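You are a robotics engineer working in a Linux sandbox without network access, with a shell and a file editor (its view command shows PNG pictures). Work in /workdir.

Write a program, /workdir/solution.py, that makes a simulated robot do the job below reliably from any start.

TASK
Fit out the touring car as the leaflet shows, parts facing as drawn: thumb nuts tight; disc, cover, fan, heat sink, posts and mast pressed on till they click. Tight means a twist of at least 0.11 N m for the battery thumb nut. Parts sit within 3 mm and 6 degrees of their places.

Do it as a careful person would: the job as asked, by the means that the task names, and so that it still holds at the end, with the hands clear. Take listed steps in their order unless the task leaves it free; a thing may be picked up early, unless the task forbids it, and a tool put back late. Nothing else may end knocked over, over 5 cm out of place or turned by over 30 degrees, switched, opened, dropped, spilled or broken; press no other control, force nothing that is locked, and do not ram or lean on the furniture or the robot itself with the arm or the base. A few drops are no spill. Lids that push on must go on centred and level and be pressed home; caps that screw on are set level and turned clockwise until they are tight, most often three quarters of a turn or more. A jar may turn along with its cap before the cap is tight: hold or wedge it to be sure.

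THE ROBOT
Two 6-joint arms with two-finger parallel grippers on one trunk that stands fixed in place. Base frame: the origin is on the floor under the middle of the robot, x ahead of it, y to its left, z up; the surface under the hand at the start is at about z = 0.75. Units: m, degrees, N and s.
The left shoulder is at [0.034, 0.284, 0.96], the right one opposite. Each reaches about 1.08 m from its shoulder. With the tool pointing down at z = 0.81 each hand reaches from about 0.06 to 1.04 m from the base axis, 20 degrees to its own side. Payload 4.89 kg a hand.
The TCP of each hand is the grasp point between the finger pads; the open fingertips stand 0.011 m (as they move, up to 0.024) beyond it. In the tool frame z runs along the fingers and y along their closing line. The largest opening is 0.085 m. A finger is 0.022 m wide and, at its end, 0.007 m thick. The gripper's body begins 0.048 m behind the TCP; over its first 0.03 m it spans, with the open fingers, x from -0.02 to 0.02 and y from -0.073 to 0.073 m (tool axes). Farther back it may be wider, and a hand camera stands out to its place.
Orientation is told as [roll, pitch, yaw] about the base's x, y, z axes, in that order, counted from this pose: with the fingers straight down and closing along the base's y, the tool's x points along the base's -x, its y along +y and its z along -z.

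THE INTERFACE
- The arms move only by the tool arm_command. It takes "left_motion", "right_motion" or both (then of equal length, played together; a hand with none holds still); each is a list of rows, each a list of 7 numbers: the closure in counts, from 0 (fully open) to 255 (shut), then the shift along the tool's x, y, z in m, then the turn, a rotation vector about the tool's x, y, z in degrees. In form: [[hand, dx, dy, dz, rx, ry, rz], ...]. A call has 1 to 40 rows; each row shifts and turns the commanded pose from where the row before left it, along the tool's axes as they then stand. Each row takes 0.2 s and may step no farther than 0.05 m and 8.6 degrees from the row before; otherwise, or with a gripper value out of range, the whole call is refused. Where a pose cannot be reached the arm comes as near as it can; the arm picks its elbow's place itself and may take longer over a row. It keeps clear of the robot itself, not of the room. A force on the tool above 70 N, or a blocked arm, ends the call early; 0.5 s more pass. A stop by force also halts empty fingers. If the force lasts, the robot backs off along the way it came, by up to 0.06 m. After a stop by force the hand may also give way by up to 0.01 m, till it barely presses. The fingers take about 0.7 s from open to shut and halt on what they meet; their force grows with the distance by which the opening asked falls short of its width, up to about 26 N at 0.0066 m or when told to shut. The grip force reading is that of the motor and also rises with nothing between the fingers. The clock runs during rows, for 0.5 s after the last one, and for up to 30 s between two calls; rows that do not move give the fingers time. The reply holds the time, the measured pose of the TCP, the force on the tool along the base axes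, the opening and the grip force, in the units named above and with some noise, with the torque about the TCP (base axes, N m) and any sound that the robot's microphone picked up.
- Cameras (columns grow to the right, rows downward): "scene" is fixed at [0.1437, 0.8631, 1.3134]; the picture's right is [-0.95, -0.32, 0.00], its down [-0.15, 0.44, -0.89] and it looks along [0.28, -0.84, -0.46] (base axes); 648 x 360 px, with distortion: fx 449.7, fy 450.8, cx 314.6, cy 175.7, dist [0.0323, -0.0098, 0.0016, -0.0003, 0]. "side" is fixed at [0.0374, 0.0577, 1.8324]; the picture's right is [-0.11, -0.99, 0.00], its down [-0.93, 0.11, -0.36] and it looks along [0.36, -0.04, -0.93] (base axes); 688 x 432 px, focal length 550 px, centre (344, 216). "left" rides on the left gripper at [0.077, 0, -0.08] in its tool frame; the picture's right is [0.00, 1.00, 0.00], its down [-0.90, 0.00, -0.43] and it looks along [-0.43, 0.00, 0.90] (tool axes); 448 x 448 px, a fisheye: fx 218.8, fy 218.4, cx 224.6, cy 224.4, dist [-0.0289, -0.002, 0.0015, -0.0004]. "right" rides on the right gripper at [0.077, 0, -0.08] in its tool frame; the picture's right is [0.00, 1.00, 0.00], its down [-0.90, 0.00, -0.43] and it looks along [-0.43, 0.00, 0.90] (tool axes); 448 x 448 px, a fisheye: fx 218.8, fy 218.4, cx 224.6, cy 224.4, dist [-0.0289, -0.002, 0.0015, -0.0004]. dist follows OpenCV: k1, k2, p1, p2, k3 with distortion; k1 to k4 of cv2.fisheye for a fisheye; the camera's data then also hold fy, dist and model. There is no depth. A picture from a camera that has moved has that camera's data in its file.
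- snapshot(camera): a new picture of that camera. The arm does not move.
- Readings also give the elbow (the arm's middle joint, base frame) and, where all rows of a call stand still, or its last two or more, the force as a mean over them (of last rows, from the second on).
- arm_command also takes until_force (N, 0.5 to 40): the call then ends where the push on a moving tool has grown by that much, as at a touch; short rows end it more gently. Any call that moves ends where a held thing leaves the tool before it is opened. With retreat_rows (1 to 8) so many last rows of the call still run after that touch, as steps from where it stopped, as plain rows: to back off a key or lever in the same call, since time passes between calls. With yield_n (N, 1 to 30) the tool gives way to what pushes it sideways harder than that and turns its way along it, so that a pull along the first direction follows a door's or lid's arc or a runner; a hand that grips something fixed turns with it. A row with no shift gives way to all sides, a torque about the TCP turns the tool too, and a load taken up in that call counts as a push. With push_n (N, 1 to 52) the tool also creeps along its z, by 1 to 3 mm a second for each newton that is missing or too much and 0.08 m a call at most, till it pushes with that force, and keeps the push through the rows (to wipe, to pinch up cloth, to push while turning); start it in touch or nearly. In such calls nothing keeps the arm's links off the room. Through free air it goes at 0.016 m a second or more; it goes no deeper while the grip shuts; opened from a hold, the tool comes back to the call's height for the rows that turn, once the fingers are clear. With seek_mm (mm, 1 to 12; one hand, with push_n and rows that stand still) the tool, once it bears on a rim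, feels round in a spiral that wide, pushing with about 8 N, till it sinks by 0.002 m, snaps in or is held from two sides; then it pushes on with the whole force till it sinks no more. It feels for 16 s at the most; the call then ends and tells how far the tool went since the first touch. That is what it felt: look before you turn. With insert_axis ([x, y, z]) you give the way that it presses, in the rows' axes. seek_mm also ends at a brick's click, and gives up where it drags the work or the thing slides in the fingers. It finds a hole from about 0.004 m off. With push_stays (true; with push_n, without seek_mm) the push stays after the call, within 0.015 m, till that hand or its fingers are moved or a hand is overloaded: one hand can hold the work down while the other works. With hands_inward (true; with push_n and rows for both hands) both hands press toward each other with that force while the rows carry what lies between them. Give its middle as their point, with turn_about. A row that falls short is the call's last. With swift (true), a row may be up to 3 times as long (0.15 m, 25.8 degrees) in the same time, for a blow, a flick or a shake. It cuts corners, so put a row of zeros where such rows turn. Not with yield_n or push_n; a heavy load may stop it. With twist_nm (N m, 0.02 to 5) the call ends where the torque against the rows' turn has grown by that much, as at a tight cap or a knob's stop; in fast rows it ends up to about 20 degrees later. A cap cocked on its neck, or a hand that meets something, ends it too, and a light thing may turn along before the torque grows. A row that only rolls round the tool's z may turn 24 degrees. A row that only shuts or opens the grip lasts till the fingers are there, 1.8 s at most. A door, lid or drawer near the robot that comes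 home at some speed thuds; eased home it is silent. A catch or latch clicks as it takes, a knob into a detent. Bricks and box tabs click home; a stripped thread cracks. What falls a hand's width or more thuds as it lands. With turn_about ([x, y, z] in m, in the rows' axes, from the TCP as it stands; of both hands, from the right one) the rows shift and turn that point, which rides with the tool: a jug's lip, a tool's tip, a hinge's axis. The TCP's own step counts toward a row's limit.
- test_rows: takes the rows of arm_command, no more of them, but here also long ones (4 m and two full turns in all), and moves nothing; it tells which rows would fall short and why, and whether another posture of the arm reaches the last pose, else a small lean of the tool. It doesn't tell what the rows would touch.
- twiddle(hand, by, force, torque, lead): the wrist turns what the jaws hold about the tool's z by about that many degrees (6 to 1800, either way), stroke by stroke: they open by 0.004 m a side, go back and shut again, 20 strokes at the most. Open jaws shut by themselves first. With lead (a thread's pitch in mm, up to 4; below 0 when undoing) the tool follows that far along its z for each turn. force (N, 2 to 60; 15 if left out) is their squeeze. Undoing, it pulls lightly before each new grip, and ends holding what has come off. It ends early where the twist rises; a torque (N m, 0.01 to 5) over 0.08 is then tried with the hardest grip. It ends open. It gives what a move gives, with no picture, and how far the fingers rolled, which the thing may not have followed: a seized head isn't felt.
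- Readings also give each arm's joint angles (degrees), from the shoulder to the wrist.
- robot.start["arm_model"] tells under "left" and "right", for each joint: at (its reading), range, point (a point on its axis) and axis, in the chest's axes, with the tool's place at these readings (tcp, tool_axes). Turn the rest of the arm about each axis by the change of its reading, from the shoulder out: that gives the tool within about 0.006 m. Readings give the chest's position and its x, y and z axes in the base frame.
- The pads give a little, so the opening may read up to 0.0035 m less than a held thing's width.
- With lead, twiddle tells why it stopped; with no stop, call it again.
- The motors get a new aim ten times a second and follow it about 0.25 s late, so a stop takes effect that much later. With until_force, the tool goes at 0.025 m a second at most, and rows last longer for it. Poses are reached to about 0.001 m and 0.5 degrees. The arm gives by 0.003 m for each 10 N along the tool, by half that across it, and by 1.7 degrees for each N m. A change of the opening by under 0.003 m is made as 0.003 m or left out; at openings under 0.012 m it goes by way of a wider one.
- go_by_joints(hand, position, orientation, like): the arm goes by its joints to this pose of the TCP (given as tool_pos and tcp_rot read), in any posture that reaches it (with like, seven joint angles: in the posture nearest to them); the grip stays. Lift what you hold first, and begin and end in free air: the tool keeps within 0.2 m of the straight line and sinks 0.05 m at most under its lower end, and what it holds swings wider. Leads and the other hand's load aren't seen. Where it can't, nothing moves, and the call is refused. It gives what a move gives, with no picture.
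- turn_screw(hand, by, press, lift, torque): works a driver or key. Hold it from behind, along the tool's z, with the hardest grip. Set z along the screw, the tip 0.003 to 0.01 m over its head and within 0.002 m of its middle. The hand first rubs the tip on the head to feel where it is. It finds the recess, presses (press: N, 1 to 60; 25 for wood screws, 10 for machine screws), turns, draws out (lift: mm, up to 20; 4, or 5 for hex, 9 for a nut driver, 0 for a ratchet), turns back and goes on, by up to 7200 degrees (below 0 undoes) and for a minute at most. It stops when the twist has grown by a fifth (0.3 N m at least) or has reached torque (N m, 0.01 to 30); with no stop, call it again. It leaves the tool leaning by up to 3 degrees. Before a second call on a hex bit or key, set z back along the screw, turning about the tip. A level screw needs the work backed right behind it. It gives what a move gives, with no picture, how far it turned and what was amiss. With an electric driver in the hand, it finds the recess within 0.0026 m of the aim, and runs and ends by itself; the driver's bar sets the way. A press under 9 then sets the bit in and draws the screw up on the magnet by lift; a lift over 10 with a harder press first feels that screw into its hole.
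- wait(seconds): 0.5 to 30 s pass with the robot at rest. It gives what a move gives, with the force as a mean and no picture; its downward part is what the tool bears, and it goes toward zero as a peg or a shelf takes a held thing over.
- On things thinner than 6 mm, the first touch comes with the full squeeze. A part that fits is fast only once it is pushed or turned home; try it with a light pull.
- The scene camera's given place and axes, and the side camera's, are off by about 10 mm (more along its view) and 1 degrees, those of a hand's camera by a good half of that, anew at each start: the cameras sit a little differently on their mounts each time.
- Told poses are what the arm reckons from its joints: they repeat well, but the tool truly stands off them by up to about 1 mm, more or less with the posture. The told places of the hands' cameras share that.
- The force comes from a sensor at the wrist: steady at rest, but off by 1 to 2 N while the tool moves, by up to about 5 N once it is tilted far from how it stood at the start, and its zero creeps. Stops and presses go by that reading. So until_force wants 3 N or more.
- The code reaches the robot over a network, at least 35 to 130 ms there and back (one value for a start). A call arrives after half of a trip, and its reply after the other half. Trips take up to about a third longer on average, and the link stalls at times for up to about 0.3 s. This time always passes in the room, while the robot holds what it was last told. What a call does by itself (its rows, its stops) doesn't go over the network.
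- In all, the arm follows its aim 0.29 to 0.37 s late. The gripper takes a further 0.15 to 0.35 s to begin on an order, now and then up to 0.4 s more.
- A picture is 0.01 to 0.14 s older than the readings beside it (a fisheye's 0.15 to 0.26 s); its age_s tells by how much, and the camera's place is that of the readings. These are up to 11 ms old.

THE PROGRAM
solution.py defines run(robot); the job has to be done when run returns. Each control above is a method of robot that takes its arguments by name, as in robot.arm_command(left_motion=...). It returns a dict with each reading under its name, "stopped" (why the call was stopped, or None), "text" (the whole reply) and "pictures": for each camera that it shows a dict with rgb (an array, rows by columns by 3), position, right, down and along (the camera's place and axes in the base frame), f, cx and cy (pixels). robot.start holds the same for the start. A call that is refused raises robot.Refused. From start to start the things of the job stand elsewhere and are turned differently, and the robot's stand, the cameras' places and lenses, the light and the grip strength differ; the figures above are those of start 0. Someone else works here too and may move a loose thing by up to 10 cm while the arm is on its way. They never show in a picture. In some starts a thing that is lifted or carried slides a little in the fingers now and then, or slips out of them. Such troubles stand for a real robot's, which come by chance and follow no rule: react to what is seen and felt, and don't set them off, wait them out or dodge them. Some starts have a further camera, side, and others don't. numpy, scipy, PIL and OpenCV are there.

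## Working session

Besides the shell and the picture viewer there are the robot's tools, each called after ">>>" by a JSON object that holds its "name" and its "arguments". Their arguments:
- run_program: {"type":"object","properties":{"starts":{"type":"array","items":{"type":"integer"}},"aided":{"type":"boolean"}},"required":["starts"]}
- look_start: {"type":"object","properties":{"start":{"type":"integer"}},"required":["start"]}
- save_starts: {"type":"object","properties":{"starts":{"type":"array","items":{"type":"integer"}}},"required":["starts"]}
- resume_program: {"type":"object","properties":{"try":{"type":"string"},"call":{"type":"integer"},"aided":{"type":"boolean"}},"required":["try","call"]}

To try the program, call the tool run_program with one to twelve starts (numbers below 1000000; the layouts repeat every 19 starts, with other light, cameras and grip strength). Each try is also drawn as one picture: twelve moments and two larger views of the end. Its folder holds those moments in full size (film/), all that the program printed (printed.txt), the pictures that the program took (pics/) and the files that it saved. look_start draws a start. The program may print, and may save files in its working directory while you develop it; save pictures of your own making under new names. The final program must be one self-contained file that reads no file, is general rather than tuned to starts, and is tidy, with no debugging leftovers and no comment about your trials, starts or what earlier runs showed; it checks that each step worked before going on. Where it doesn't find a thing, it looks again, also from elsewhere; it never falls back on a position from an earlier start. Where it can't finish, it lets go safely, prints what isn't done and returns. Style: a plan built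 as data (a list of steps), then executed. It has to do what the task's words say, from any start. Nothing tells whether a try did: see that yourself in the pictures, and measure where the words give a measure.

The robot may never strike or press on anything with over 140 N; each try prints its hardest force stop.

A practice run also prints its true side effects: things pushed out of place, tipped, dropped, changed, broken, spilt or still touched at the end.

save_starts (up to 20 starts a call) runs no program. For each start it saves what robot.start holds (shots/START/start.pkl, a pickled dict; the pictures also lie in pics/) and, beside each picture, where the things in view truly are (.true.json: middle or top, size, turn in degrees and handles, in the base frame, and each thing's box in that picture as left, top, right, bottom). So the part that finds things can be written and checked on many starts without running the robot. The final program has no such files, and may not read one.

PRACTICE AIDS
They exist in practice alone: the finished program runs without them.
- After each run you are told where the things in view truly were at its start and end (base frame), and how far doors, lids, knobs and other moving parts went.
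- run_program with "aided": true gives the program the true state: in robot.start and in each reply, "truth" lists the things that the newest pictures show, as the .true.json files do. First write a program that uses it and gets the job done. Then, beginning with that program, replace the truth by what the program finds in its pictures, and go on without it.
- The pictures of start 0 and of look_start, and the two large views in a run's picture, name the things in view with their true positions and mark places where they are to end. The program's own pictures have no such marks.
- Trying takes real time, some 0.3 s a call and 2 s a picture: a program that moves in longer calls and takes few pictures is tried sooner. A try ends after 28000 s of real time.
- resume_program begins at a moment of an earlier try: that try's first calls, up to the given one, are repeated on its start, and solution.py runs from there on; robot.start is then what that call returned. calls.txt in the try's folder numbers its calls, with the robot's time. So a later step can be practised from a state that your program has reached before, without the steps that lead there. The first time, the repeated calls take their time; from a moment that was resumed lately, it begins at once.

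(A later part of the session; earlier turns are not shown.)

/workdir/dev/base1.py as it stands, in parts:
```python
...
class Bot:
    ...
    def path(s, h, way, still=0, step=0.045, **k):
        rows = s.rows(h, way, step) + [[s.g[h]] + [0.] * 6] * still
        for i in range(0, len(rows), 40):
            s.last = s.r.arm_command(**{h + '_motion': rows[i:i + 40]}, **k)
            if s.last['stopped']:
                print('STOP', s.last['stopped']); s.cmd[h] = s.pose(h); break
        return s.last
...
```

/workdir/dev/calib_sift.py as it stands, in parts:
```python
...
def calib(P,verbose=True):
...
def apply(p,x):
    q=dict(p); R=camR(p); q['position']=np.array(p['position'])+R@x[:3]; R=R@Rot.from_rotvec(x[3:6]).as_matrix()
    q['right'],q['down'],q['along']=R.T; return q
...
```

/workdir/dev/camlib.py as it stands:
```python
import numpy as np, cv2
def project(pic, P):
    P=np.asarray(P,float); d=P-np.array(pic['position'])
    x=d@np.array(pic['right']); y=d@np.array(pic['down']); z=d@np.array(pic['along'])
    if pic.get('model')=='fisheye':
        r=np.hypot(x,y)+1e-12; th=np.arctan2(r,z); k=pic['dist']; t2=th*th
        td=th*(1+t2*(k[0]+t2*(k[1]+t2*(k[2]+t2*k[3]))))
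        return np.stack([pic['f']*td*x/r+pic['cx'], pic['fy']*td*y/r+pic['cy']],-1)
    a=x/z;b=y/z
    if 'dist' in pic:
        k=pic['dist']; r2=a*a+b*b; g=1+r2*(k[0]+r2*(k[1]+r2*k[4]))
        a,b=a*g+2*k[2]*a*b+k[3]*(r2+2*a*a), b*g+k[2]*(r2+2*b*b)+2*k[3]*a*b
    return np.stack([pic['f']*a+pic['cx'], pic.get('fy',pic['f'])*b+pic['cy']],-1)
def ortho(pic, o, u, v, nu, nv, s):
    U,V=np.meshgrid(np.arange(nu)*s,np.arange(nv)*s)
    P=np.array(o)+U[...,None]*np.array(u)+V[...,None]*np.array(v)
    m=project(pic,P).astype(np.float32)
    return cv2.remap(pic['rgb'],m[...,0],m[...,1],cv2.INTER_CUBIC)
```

>>> {"name": "run_program", "arguments": {"starts": [0], "aided": true}}

```text
start 0: the program ran to its end; ended at 357 s after 168 calls; force stops 0; side effects: none; picture: runs/007_start0/film.png
truly, at the start (base frame, m): car servo middle [0.689, 0.243, 0.77], turned -32.0 degrees; car receiver middle [0.327, 0.227, 0.767], turned -120.0 degrees; car speed controller middle [0.476, 0.236, 0.776], turned 165.0 degrees; car motor middle [0.356, -0.333, 0.784], turned 85.0 degrees; race battery middle [0.308, -0.175, 0.77], turned 81.0 degrees; battery strap middle [0.383, -0.1, 0.772], turned -90.0 degrees; foam bumper middle [0.644, 0.064, 0.775], turned 176.0 degrees; bumper plate middle [0.37, 0.078, 0.772], turned 65.0 degrees; lap transponder middle [0.386, -0.204, 0.772], turned 82.0 degrees; servo disc middle [0.495, 0.366, 0.77], turned -45.0 degrees; receiver cover middle [0.64, 0.322, 0.772], turned 32.0 degrees; cooling fan middle [0.634, 0.21, 0.771], turned 129.0 degrees; motor heat sink middle [0.68, -0.313, 0.758], turned 4.0 degrees; battery thumb nut middle [0.428, -0.17, 0.771], turned -119.0 degrees; battery thumb nut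 middle [0.558, -0.216, 0.771], turned -80.0 degrees; body shell post middle [0.449, 0.379, 0.773], turned -12.0 degrees
truly, at the end (base frame, m): car servo middle [0.689, 0.243, 0.77], turned -32.0 degrees; car receiver middle [0.311, 0.286, 0.765], turned 150.0 degrees; car speed controller middle [0.476, 0.236, 0.776], turned 165.0 degrees; car motor middle [0.356, -0.333, 0.784], turned 85.0 degrees; race battery middle [0.308, -0.175, 0.77], turned 81.0 degrees; battery strap middle [0.383, -0.1, 0.772], turned -90.0 degrees; foam bumper middle [0.644, 0.064, 0.775], turned 176.0 degrees; bumper plate middle [0.37, 0.078, 0.772], turned 65.0 degrees; lap transponder middle [0.386, -0.204, 0.772], turned 82.0 degrees; servo disc middle [0.495, 0.366, 0.77], turned -45.0 degrees; receiver cover middle [0.64, 0.322, 0.772], turned 32.0 degrees; cooling fan middle [0.634, 0.21, 0.771], turned 129.0 degrees; motor heat sink middle [0.68, -0.313, 0.758], turned 4.0 degrees; battery thumb nut middle [0.428, -0.17, 0.771], turned -119.0 degrees; battery thumb nut middle [0.558, -0.216, 0.771], turned -80.0 degrees; body shell post middle [0.449, 0.379, 0.773], turned -12.0 degrees
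car receiver short (array([ 0.2, -0.2, 80.8]), array([ 0. , -0.1,  0.1]))
car receiver short (array([-0.3, -0.8, 49. ]), array([-0.19, -0.05, -0.2 ]))
left 255.6092278957367 200.6 45
car motor short (array([-0.5,  0.3, 98.2]), array([0.17, 4.1 , 0.11]))
race battery short (array([ 2.5,  1.6, 33.5]), array([-0.06, -0.24, -0.27]))
right 471.8399317264557 357.0 82
```

```bash
cd /workdir; python3 - <<'EOF'
import sys; sys.path.insert(0,'/workdir/dev')
from calib_sift import *
from camlib import *
L=pickle.load(open('runs/007_start0/log.pkl','rb')); C=pickle.load(open('runs/006_start0/calib.pkl','rb'))
import collections
G=collections.defaultdict(list)
for l in L:
    h=list(l['pictures'])[0]; G[l['tag']].append(l['pictures'][h])
print({k:len(v) for k,v in G.items()})
def crop(p,w): 
    return cv2.resize(p['rgb'][180-w:180+w,224-w:224+w,::-1],(320,320),interpolation=cv2.INTER_CUBIC)
def sheet(names,f):
    rows=[]
    for n,w in names:
        ims=[crop(p,w) for p in G[n][:5]]; ims+=[np.zeros((320,320,3),np.uint8)]*(5-len(ims)); rows.append(np.hstack(ims))
    cv2.imwrite(f,(255*(np.vstack(rows)/255.)**0.75).astype(np.uint8))
sheet([('car servo',70),('car speed controller',65),('cooling fan',55),('motor heat sink',65)],'tmp/a.png')
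sheet([('car motor',95),('mast',130),('body shell post',75),('servo disc',50)],'tmp/b.png')
EOF
```

```text
{'bumper plate': 6, 'car receiver': 6, 'car servo': 2, 'receiver cover': 5, 'posts': 6, 'servo disc': 6, 'body shell post': 6, 'car': 14, 'mast': 1, 'car motor': 3, 'motor heat sink': 3, 'cradle': 4, 'battery thumb nut': 5, 'lap transponder': 5, 'race battery': 6, 'battery strap': 4}
```

View /workdir/tmp/a.png

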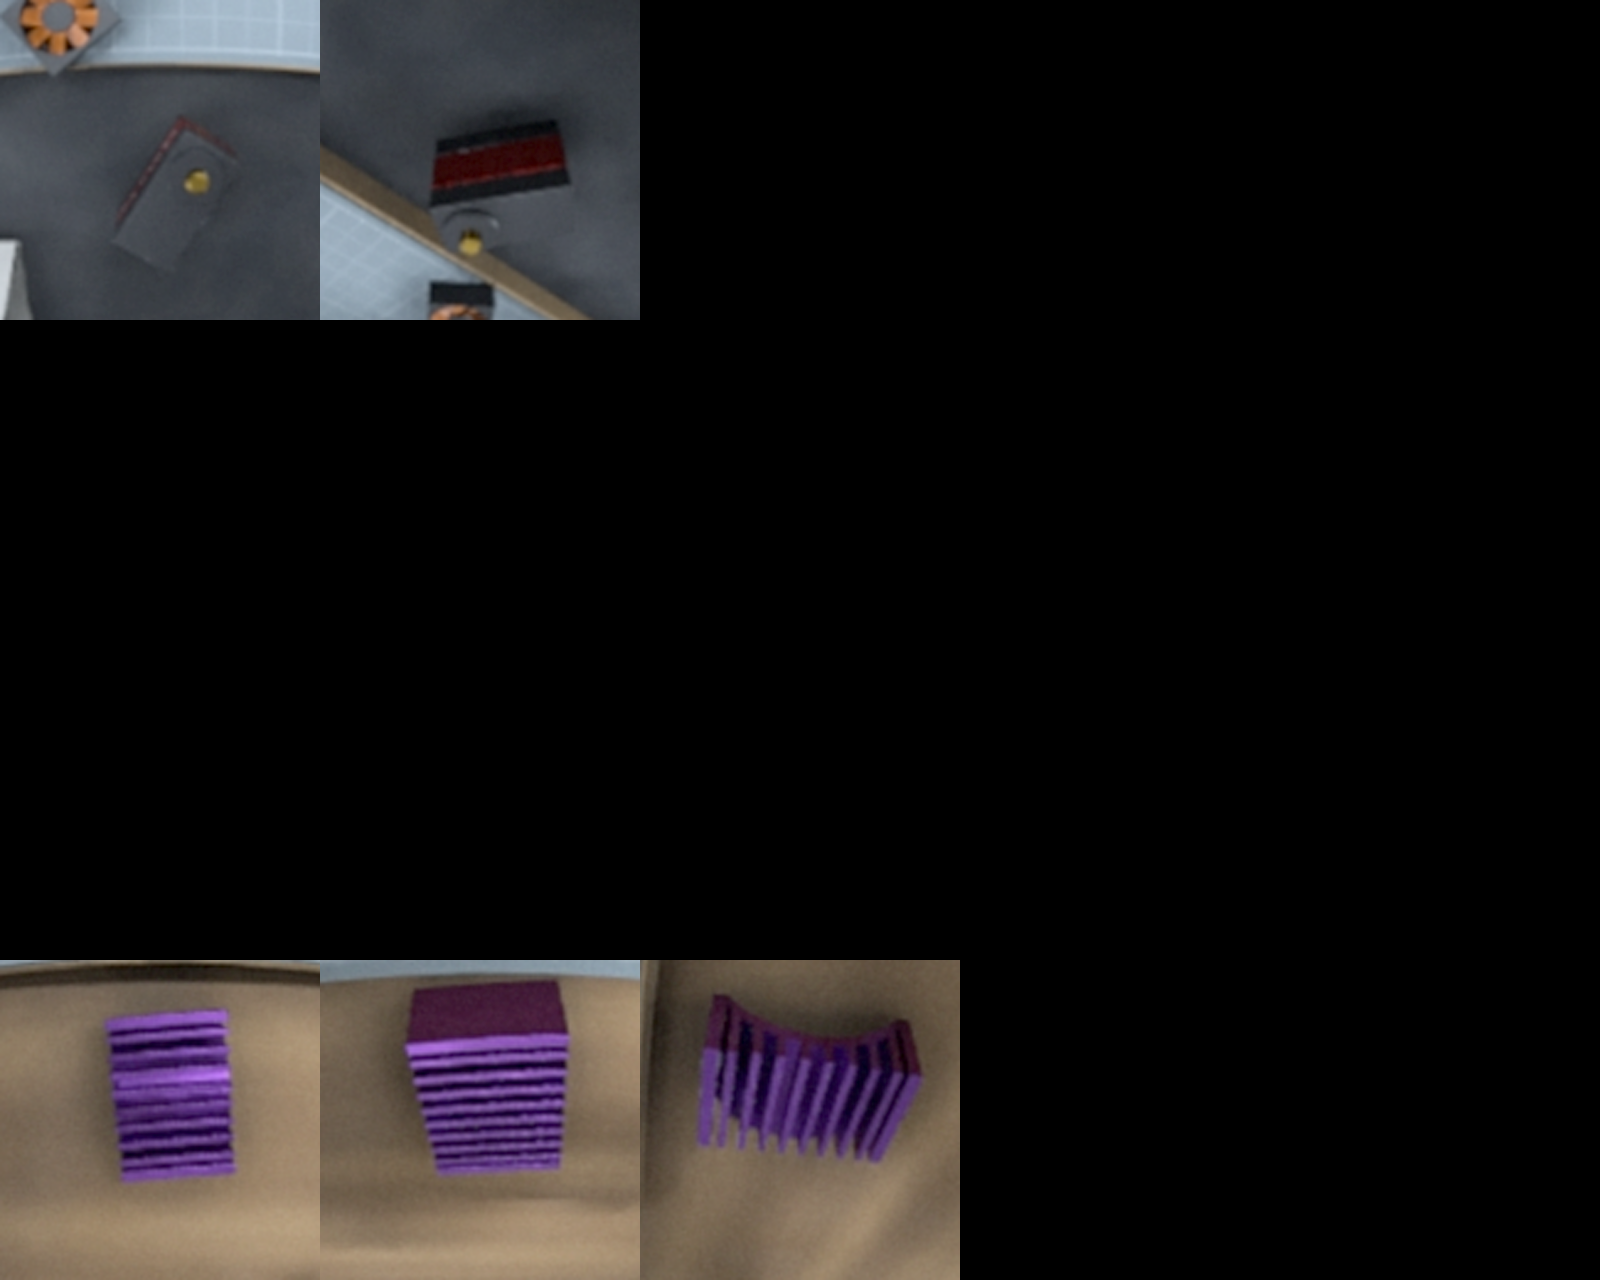

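View /workdir/tmp/b.png

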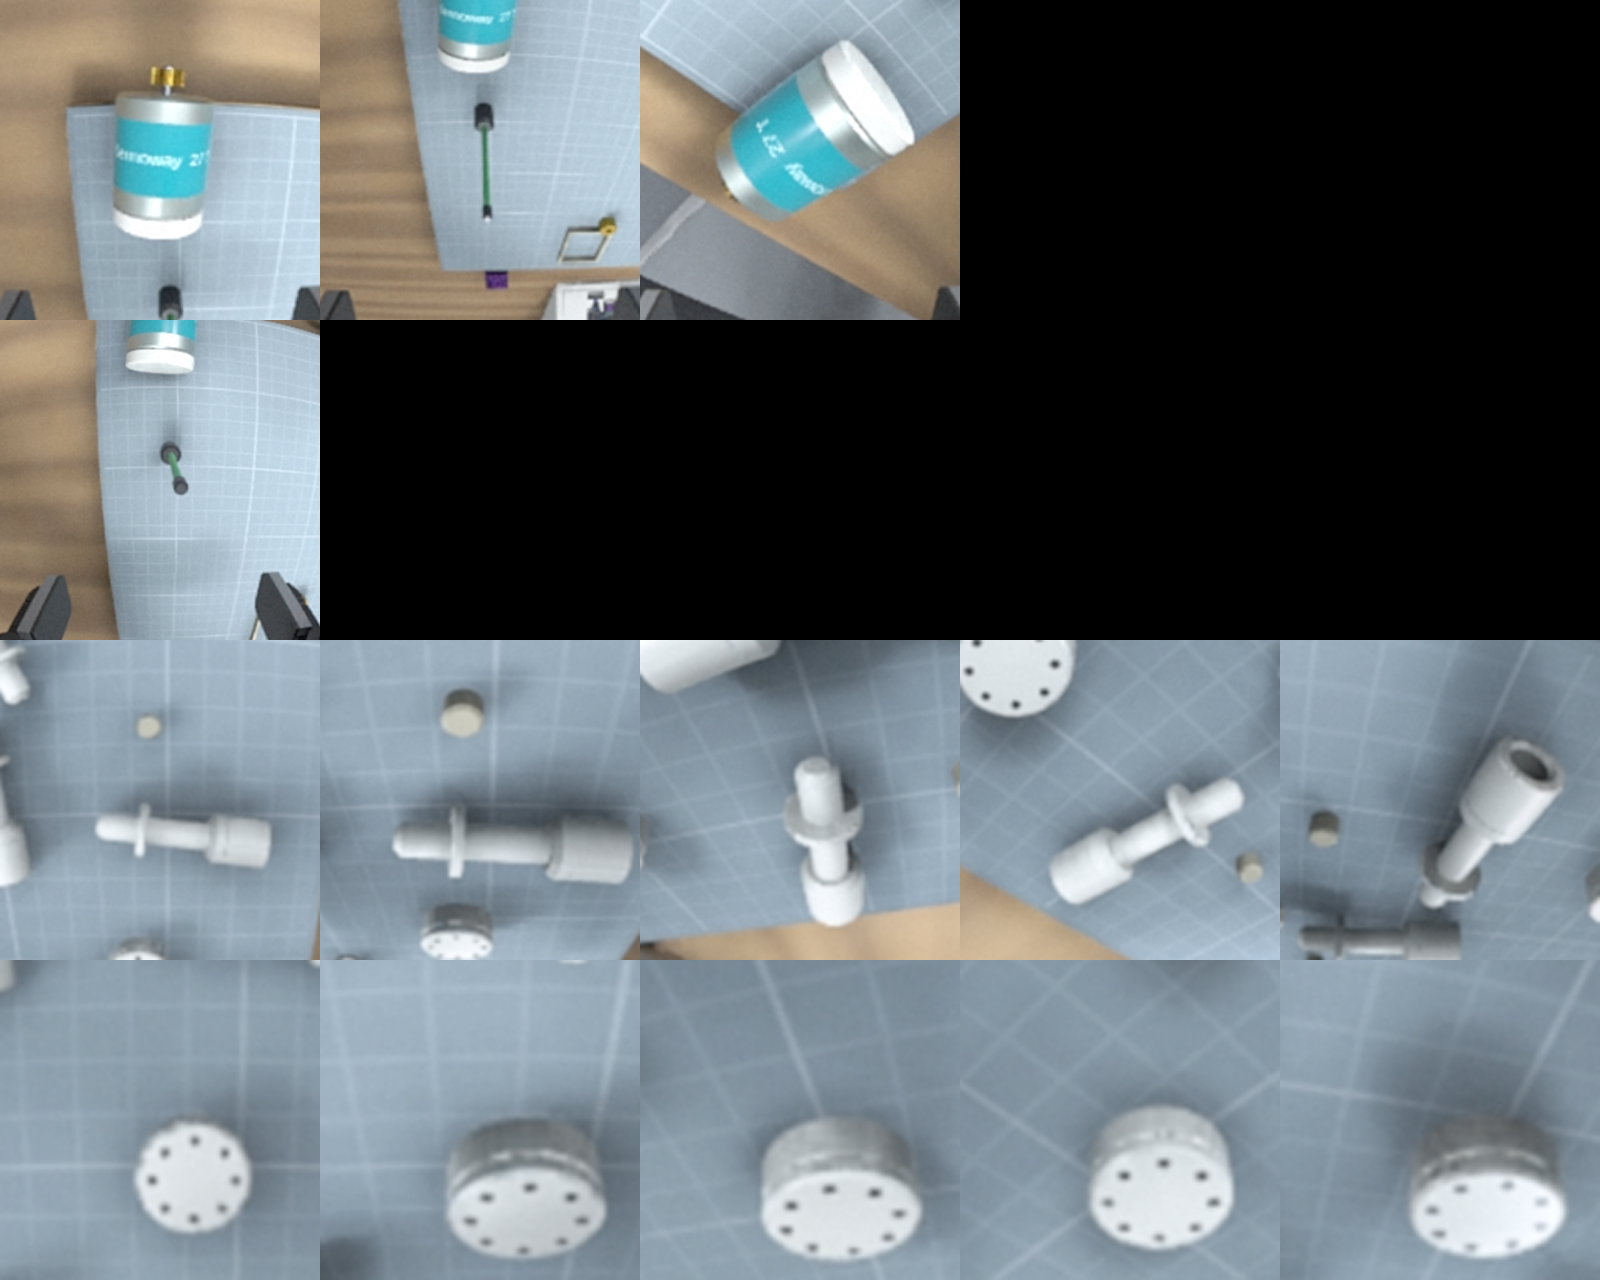

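```bash
cd /workdir; cat > dev/data.py <<'EOF'
import sys; sys.path.insert(0,'/workdir/dev')
from calib_sift import *
from camlib import *
def load(run,cal):
    L=pickle.load(open(f'/workdir/runs/{run}/log.pkl','rb')); C=pickle.load(open(f'/workdir/runs/{cal}/calib.pkl','rb')); out=[]
    for l in L:
        h=list(l['pictures'])[0]; p=apply(l['pictures'][h],C[h]); p['tag']=l['tag']; p['hand']=h; p['l']=l; out.append(p)
    return out
def pin(p,c,size,n=320):
    """virtual pinhole view centred on c, z up"""
    c=np.array(c,float); d=c-p['position']; d/=np.linalg.norm(d)
    u=np.cross(d,[0,0,1.]) if abs(d[2])<0.97 else np.cross(d,[1,0,0.]); u/=np.linalg.norm(u); v=np.cross(d,u)
    return ortho(p,c-(u+v)*size/2,u,v,n,n,size/n)[:,:,::-1]
def best(P,c,k):
    c=np.array(c); s=[]
    for p in P:
        uv=project(p,c); ok=np.hypot(*(uv-224))<185 and uv[1]<255
        s.append(np.linalg.norm(c-p['position']) if ok else 9)
    return [P[i] for i in np.argsort(s)[:k]]
def gam(i,g=0.75): return (255*(i/255.)**g).astype(np.uint8)
EOF
python3 - <<'EOF'
import sys; sys.path.insert(0,'/workdir/dev')
from data import *
P=load('007_start0','006_start0')+load('006_start0','006_start0')
def sheet(items,f,n=260):
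    cv2.imwrite(f,gam(np.vstack([np.hstack([pin(p,c,s,n) for p in best(P,c,6)]) for c,s in items])))
sheet([([0.476,0.236,0.776],0.06),([0.634,0.21,0.771],0.05),([0.64,0.322,0.772],0.06),([0.311,0.286,0.765],0.055),([0.386,-0.204,0.772],0.045),([0.428,-0.17,0.771],0.035)],'tmp/a.png')
sheet([([0.37,0.078,0.772],0.09),([0.383,-0.1,0.772],0.15),([0.308,-0.175,0.77],0.125),([0.644,0.064,0.775],0.15)],'tmp/b.png')
EOF
```

```text
(no output)
```

View /workdir/tmp/a.png

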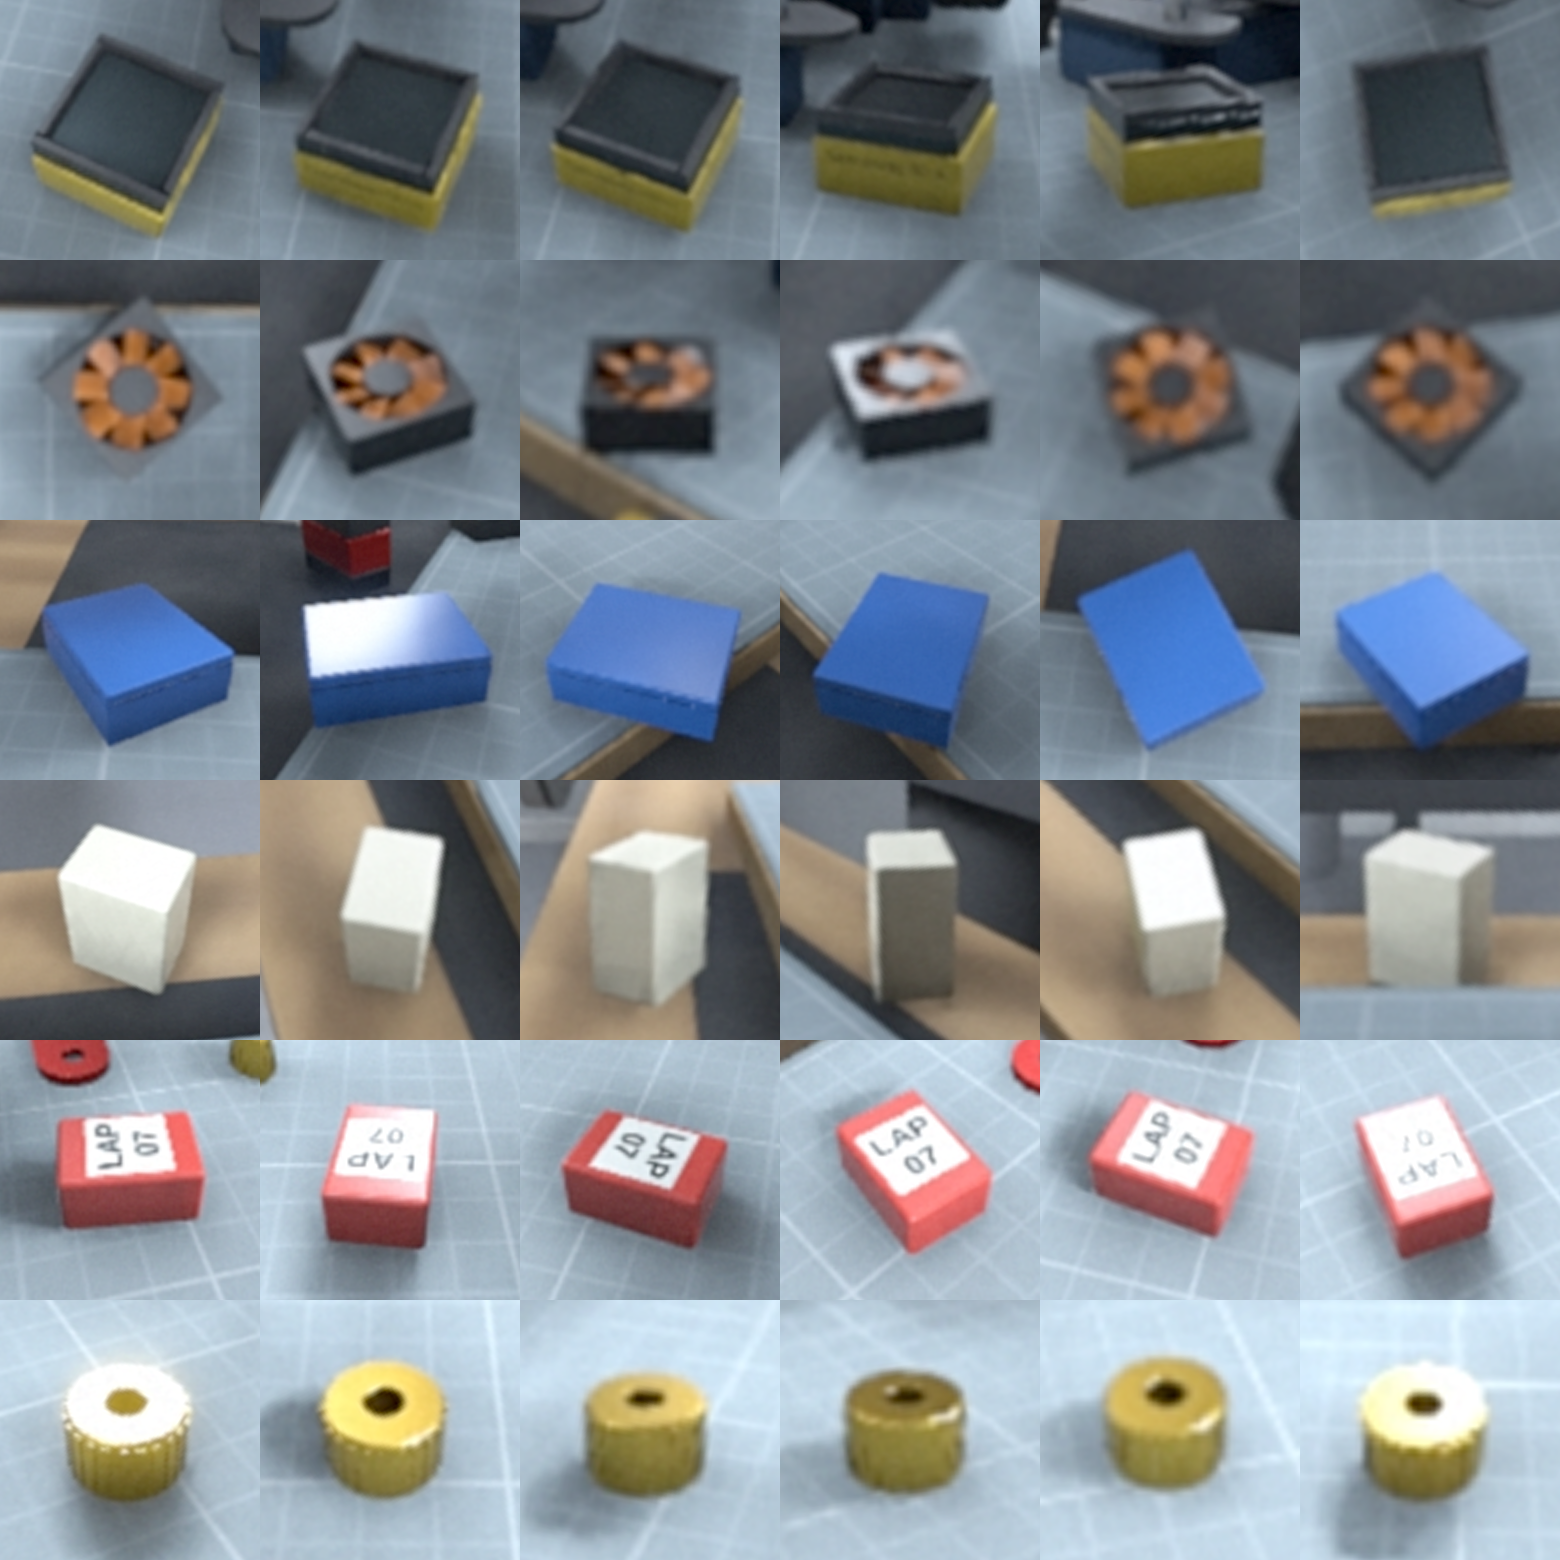

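View /workdir/tmp/b.png

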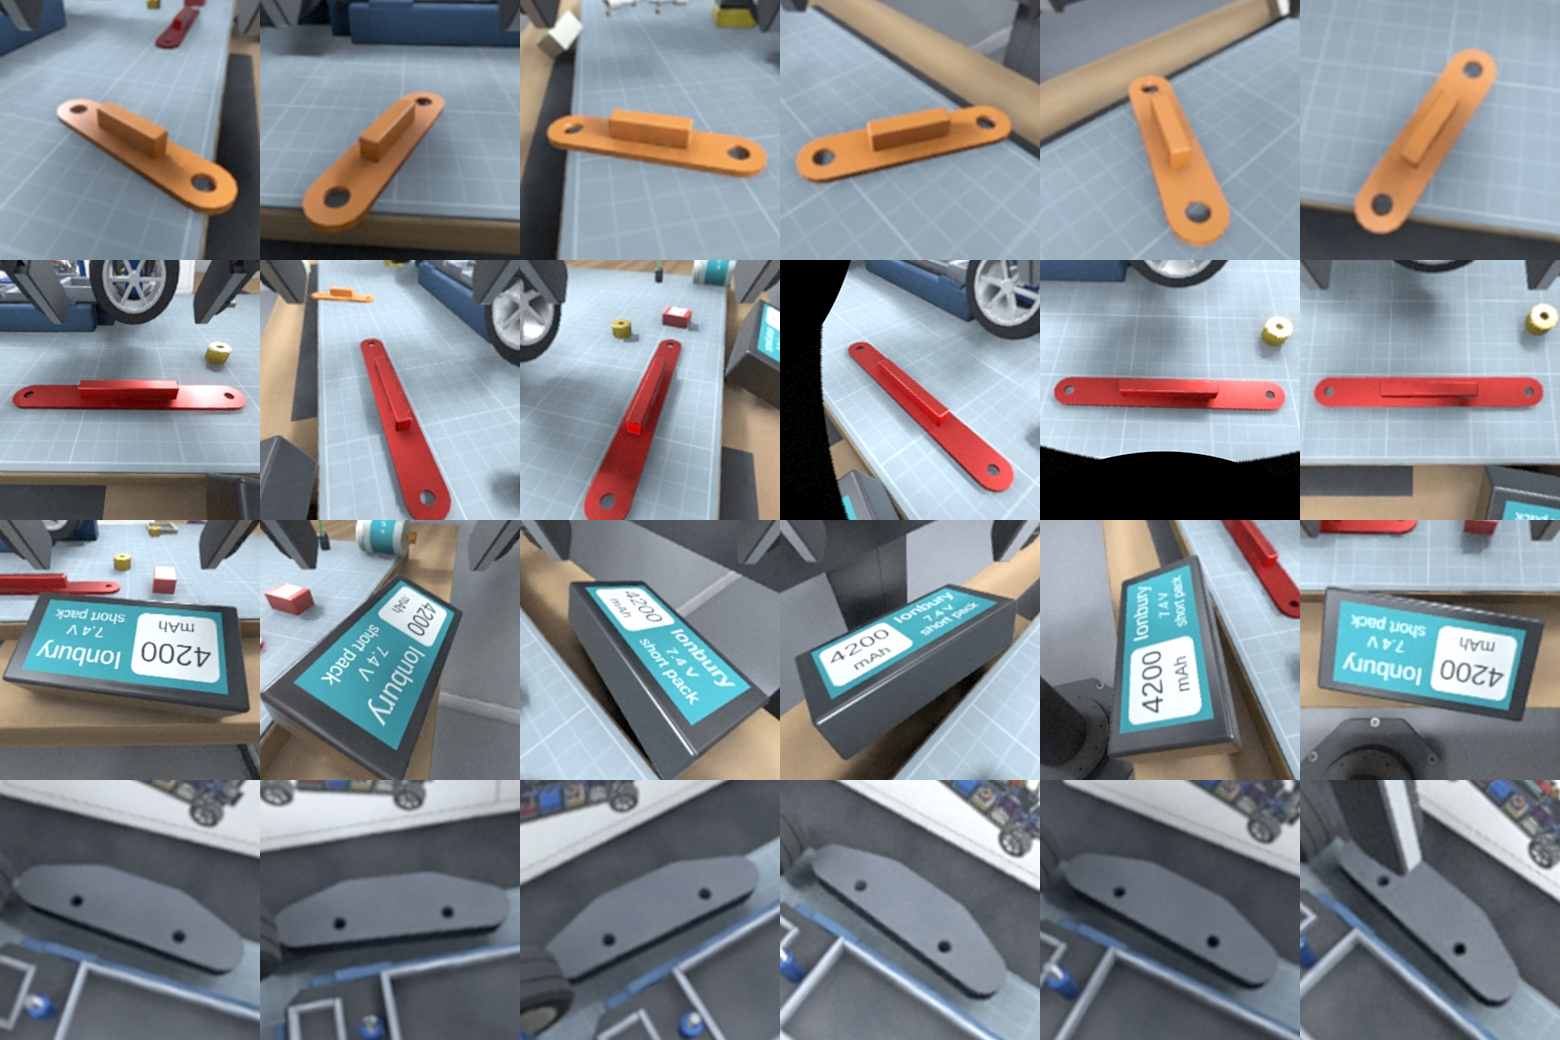

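```bash
cd /workdir; python3 - <<'EOF'
import sys; sys.path.insert(0,'/workdir/dev')
from data import *
P=[p for p in load('007_start0','006_start0') if p['tag']=='car']
print([p['position'].round(2).tolist() for p in P])
ims=[cv2.resize(p['rgb'][60:330,40:408,::-1],None,fx=1.6,fy=1.6,interpolation=cv2.INTER_CUBIC) for p in P]
sel=[ims[i] for i in (0,2,3,4,6,7,8,9,11)]
cv2.imwrite('tmp/a.png',gam(np.vstack([np.hstack(sel[i*3:i*3+3]) for i in range(3)])))
# orthophoto of the deck, median of views
P=[p for p in load('006_start0','006_start0') if p['tag']=='car']
def stack(z,P=P,s=0.00025):
    o=np.array([0.69,0.235,z]); out=[]
    for p in P:
        U,V=np.meshgrid(np.arange(1600)*s,np.arange(900)*s); X=o+U[...,None]*[0,-1,0]+V[...,None]*[-1,0,0]
        m=project(p,X).astype(np.float32); im=cv2.remap(p['rgb'],m[...,0],m[...,1],cv2.INTER_CUBIC).astype(np.float32)
        d=X-p['position']; w=(np.abs(d[...,2])/np.linalg.norm(d,axis=2))**30*(m[...,1]<250)*(np.hypot(m[...,0]-224,m[...,1]-224)<200)+1e-20
        out.append((im*w[...,None],w))
    return (sum(a for a,b in out)/sum(b for a,b in out)[...,None]).astype(np.uint8)
for z in (0.80,0.804,0.808,0.812):
    im=stack(z); print(z,cv2.Laplacian(cv2.GaussianBlur(im[200:700,500:1250].mean(2),(0,0),2),-1).std())
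cv2.imwrite('tmp/b.png',gam(stack(0.806)[:,:,::-1]))
EOF
```

```text
[[0.32, 0.02, 0.88], [0.35, 0.14, 0.89], [0.32, 0.15, 0.88], [0.47, 0.33, 0.89], [0.35, 0.27, 0.89], [0.42, 0.22, 0.89], [0.57, 0.37, 0.88], [0.46, 0.33, 0.89], [0.44, -0.16, 0.9], [0.57, -0.28, 0.9], [0.48, -0.25, 0.9], [0.33, -0.1, 0.89], [0.47, -0.26, 0.9], [0.36, -0.21, 0.9]]
0.8 0.7939033431481543
0.804 0.7970460175863328
0.808 0.7291649980248202
0.812 0.6745520171190519
```

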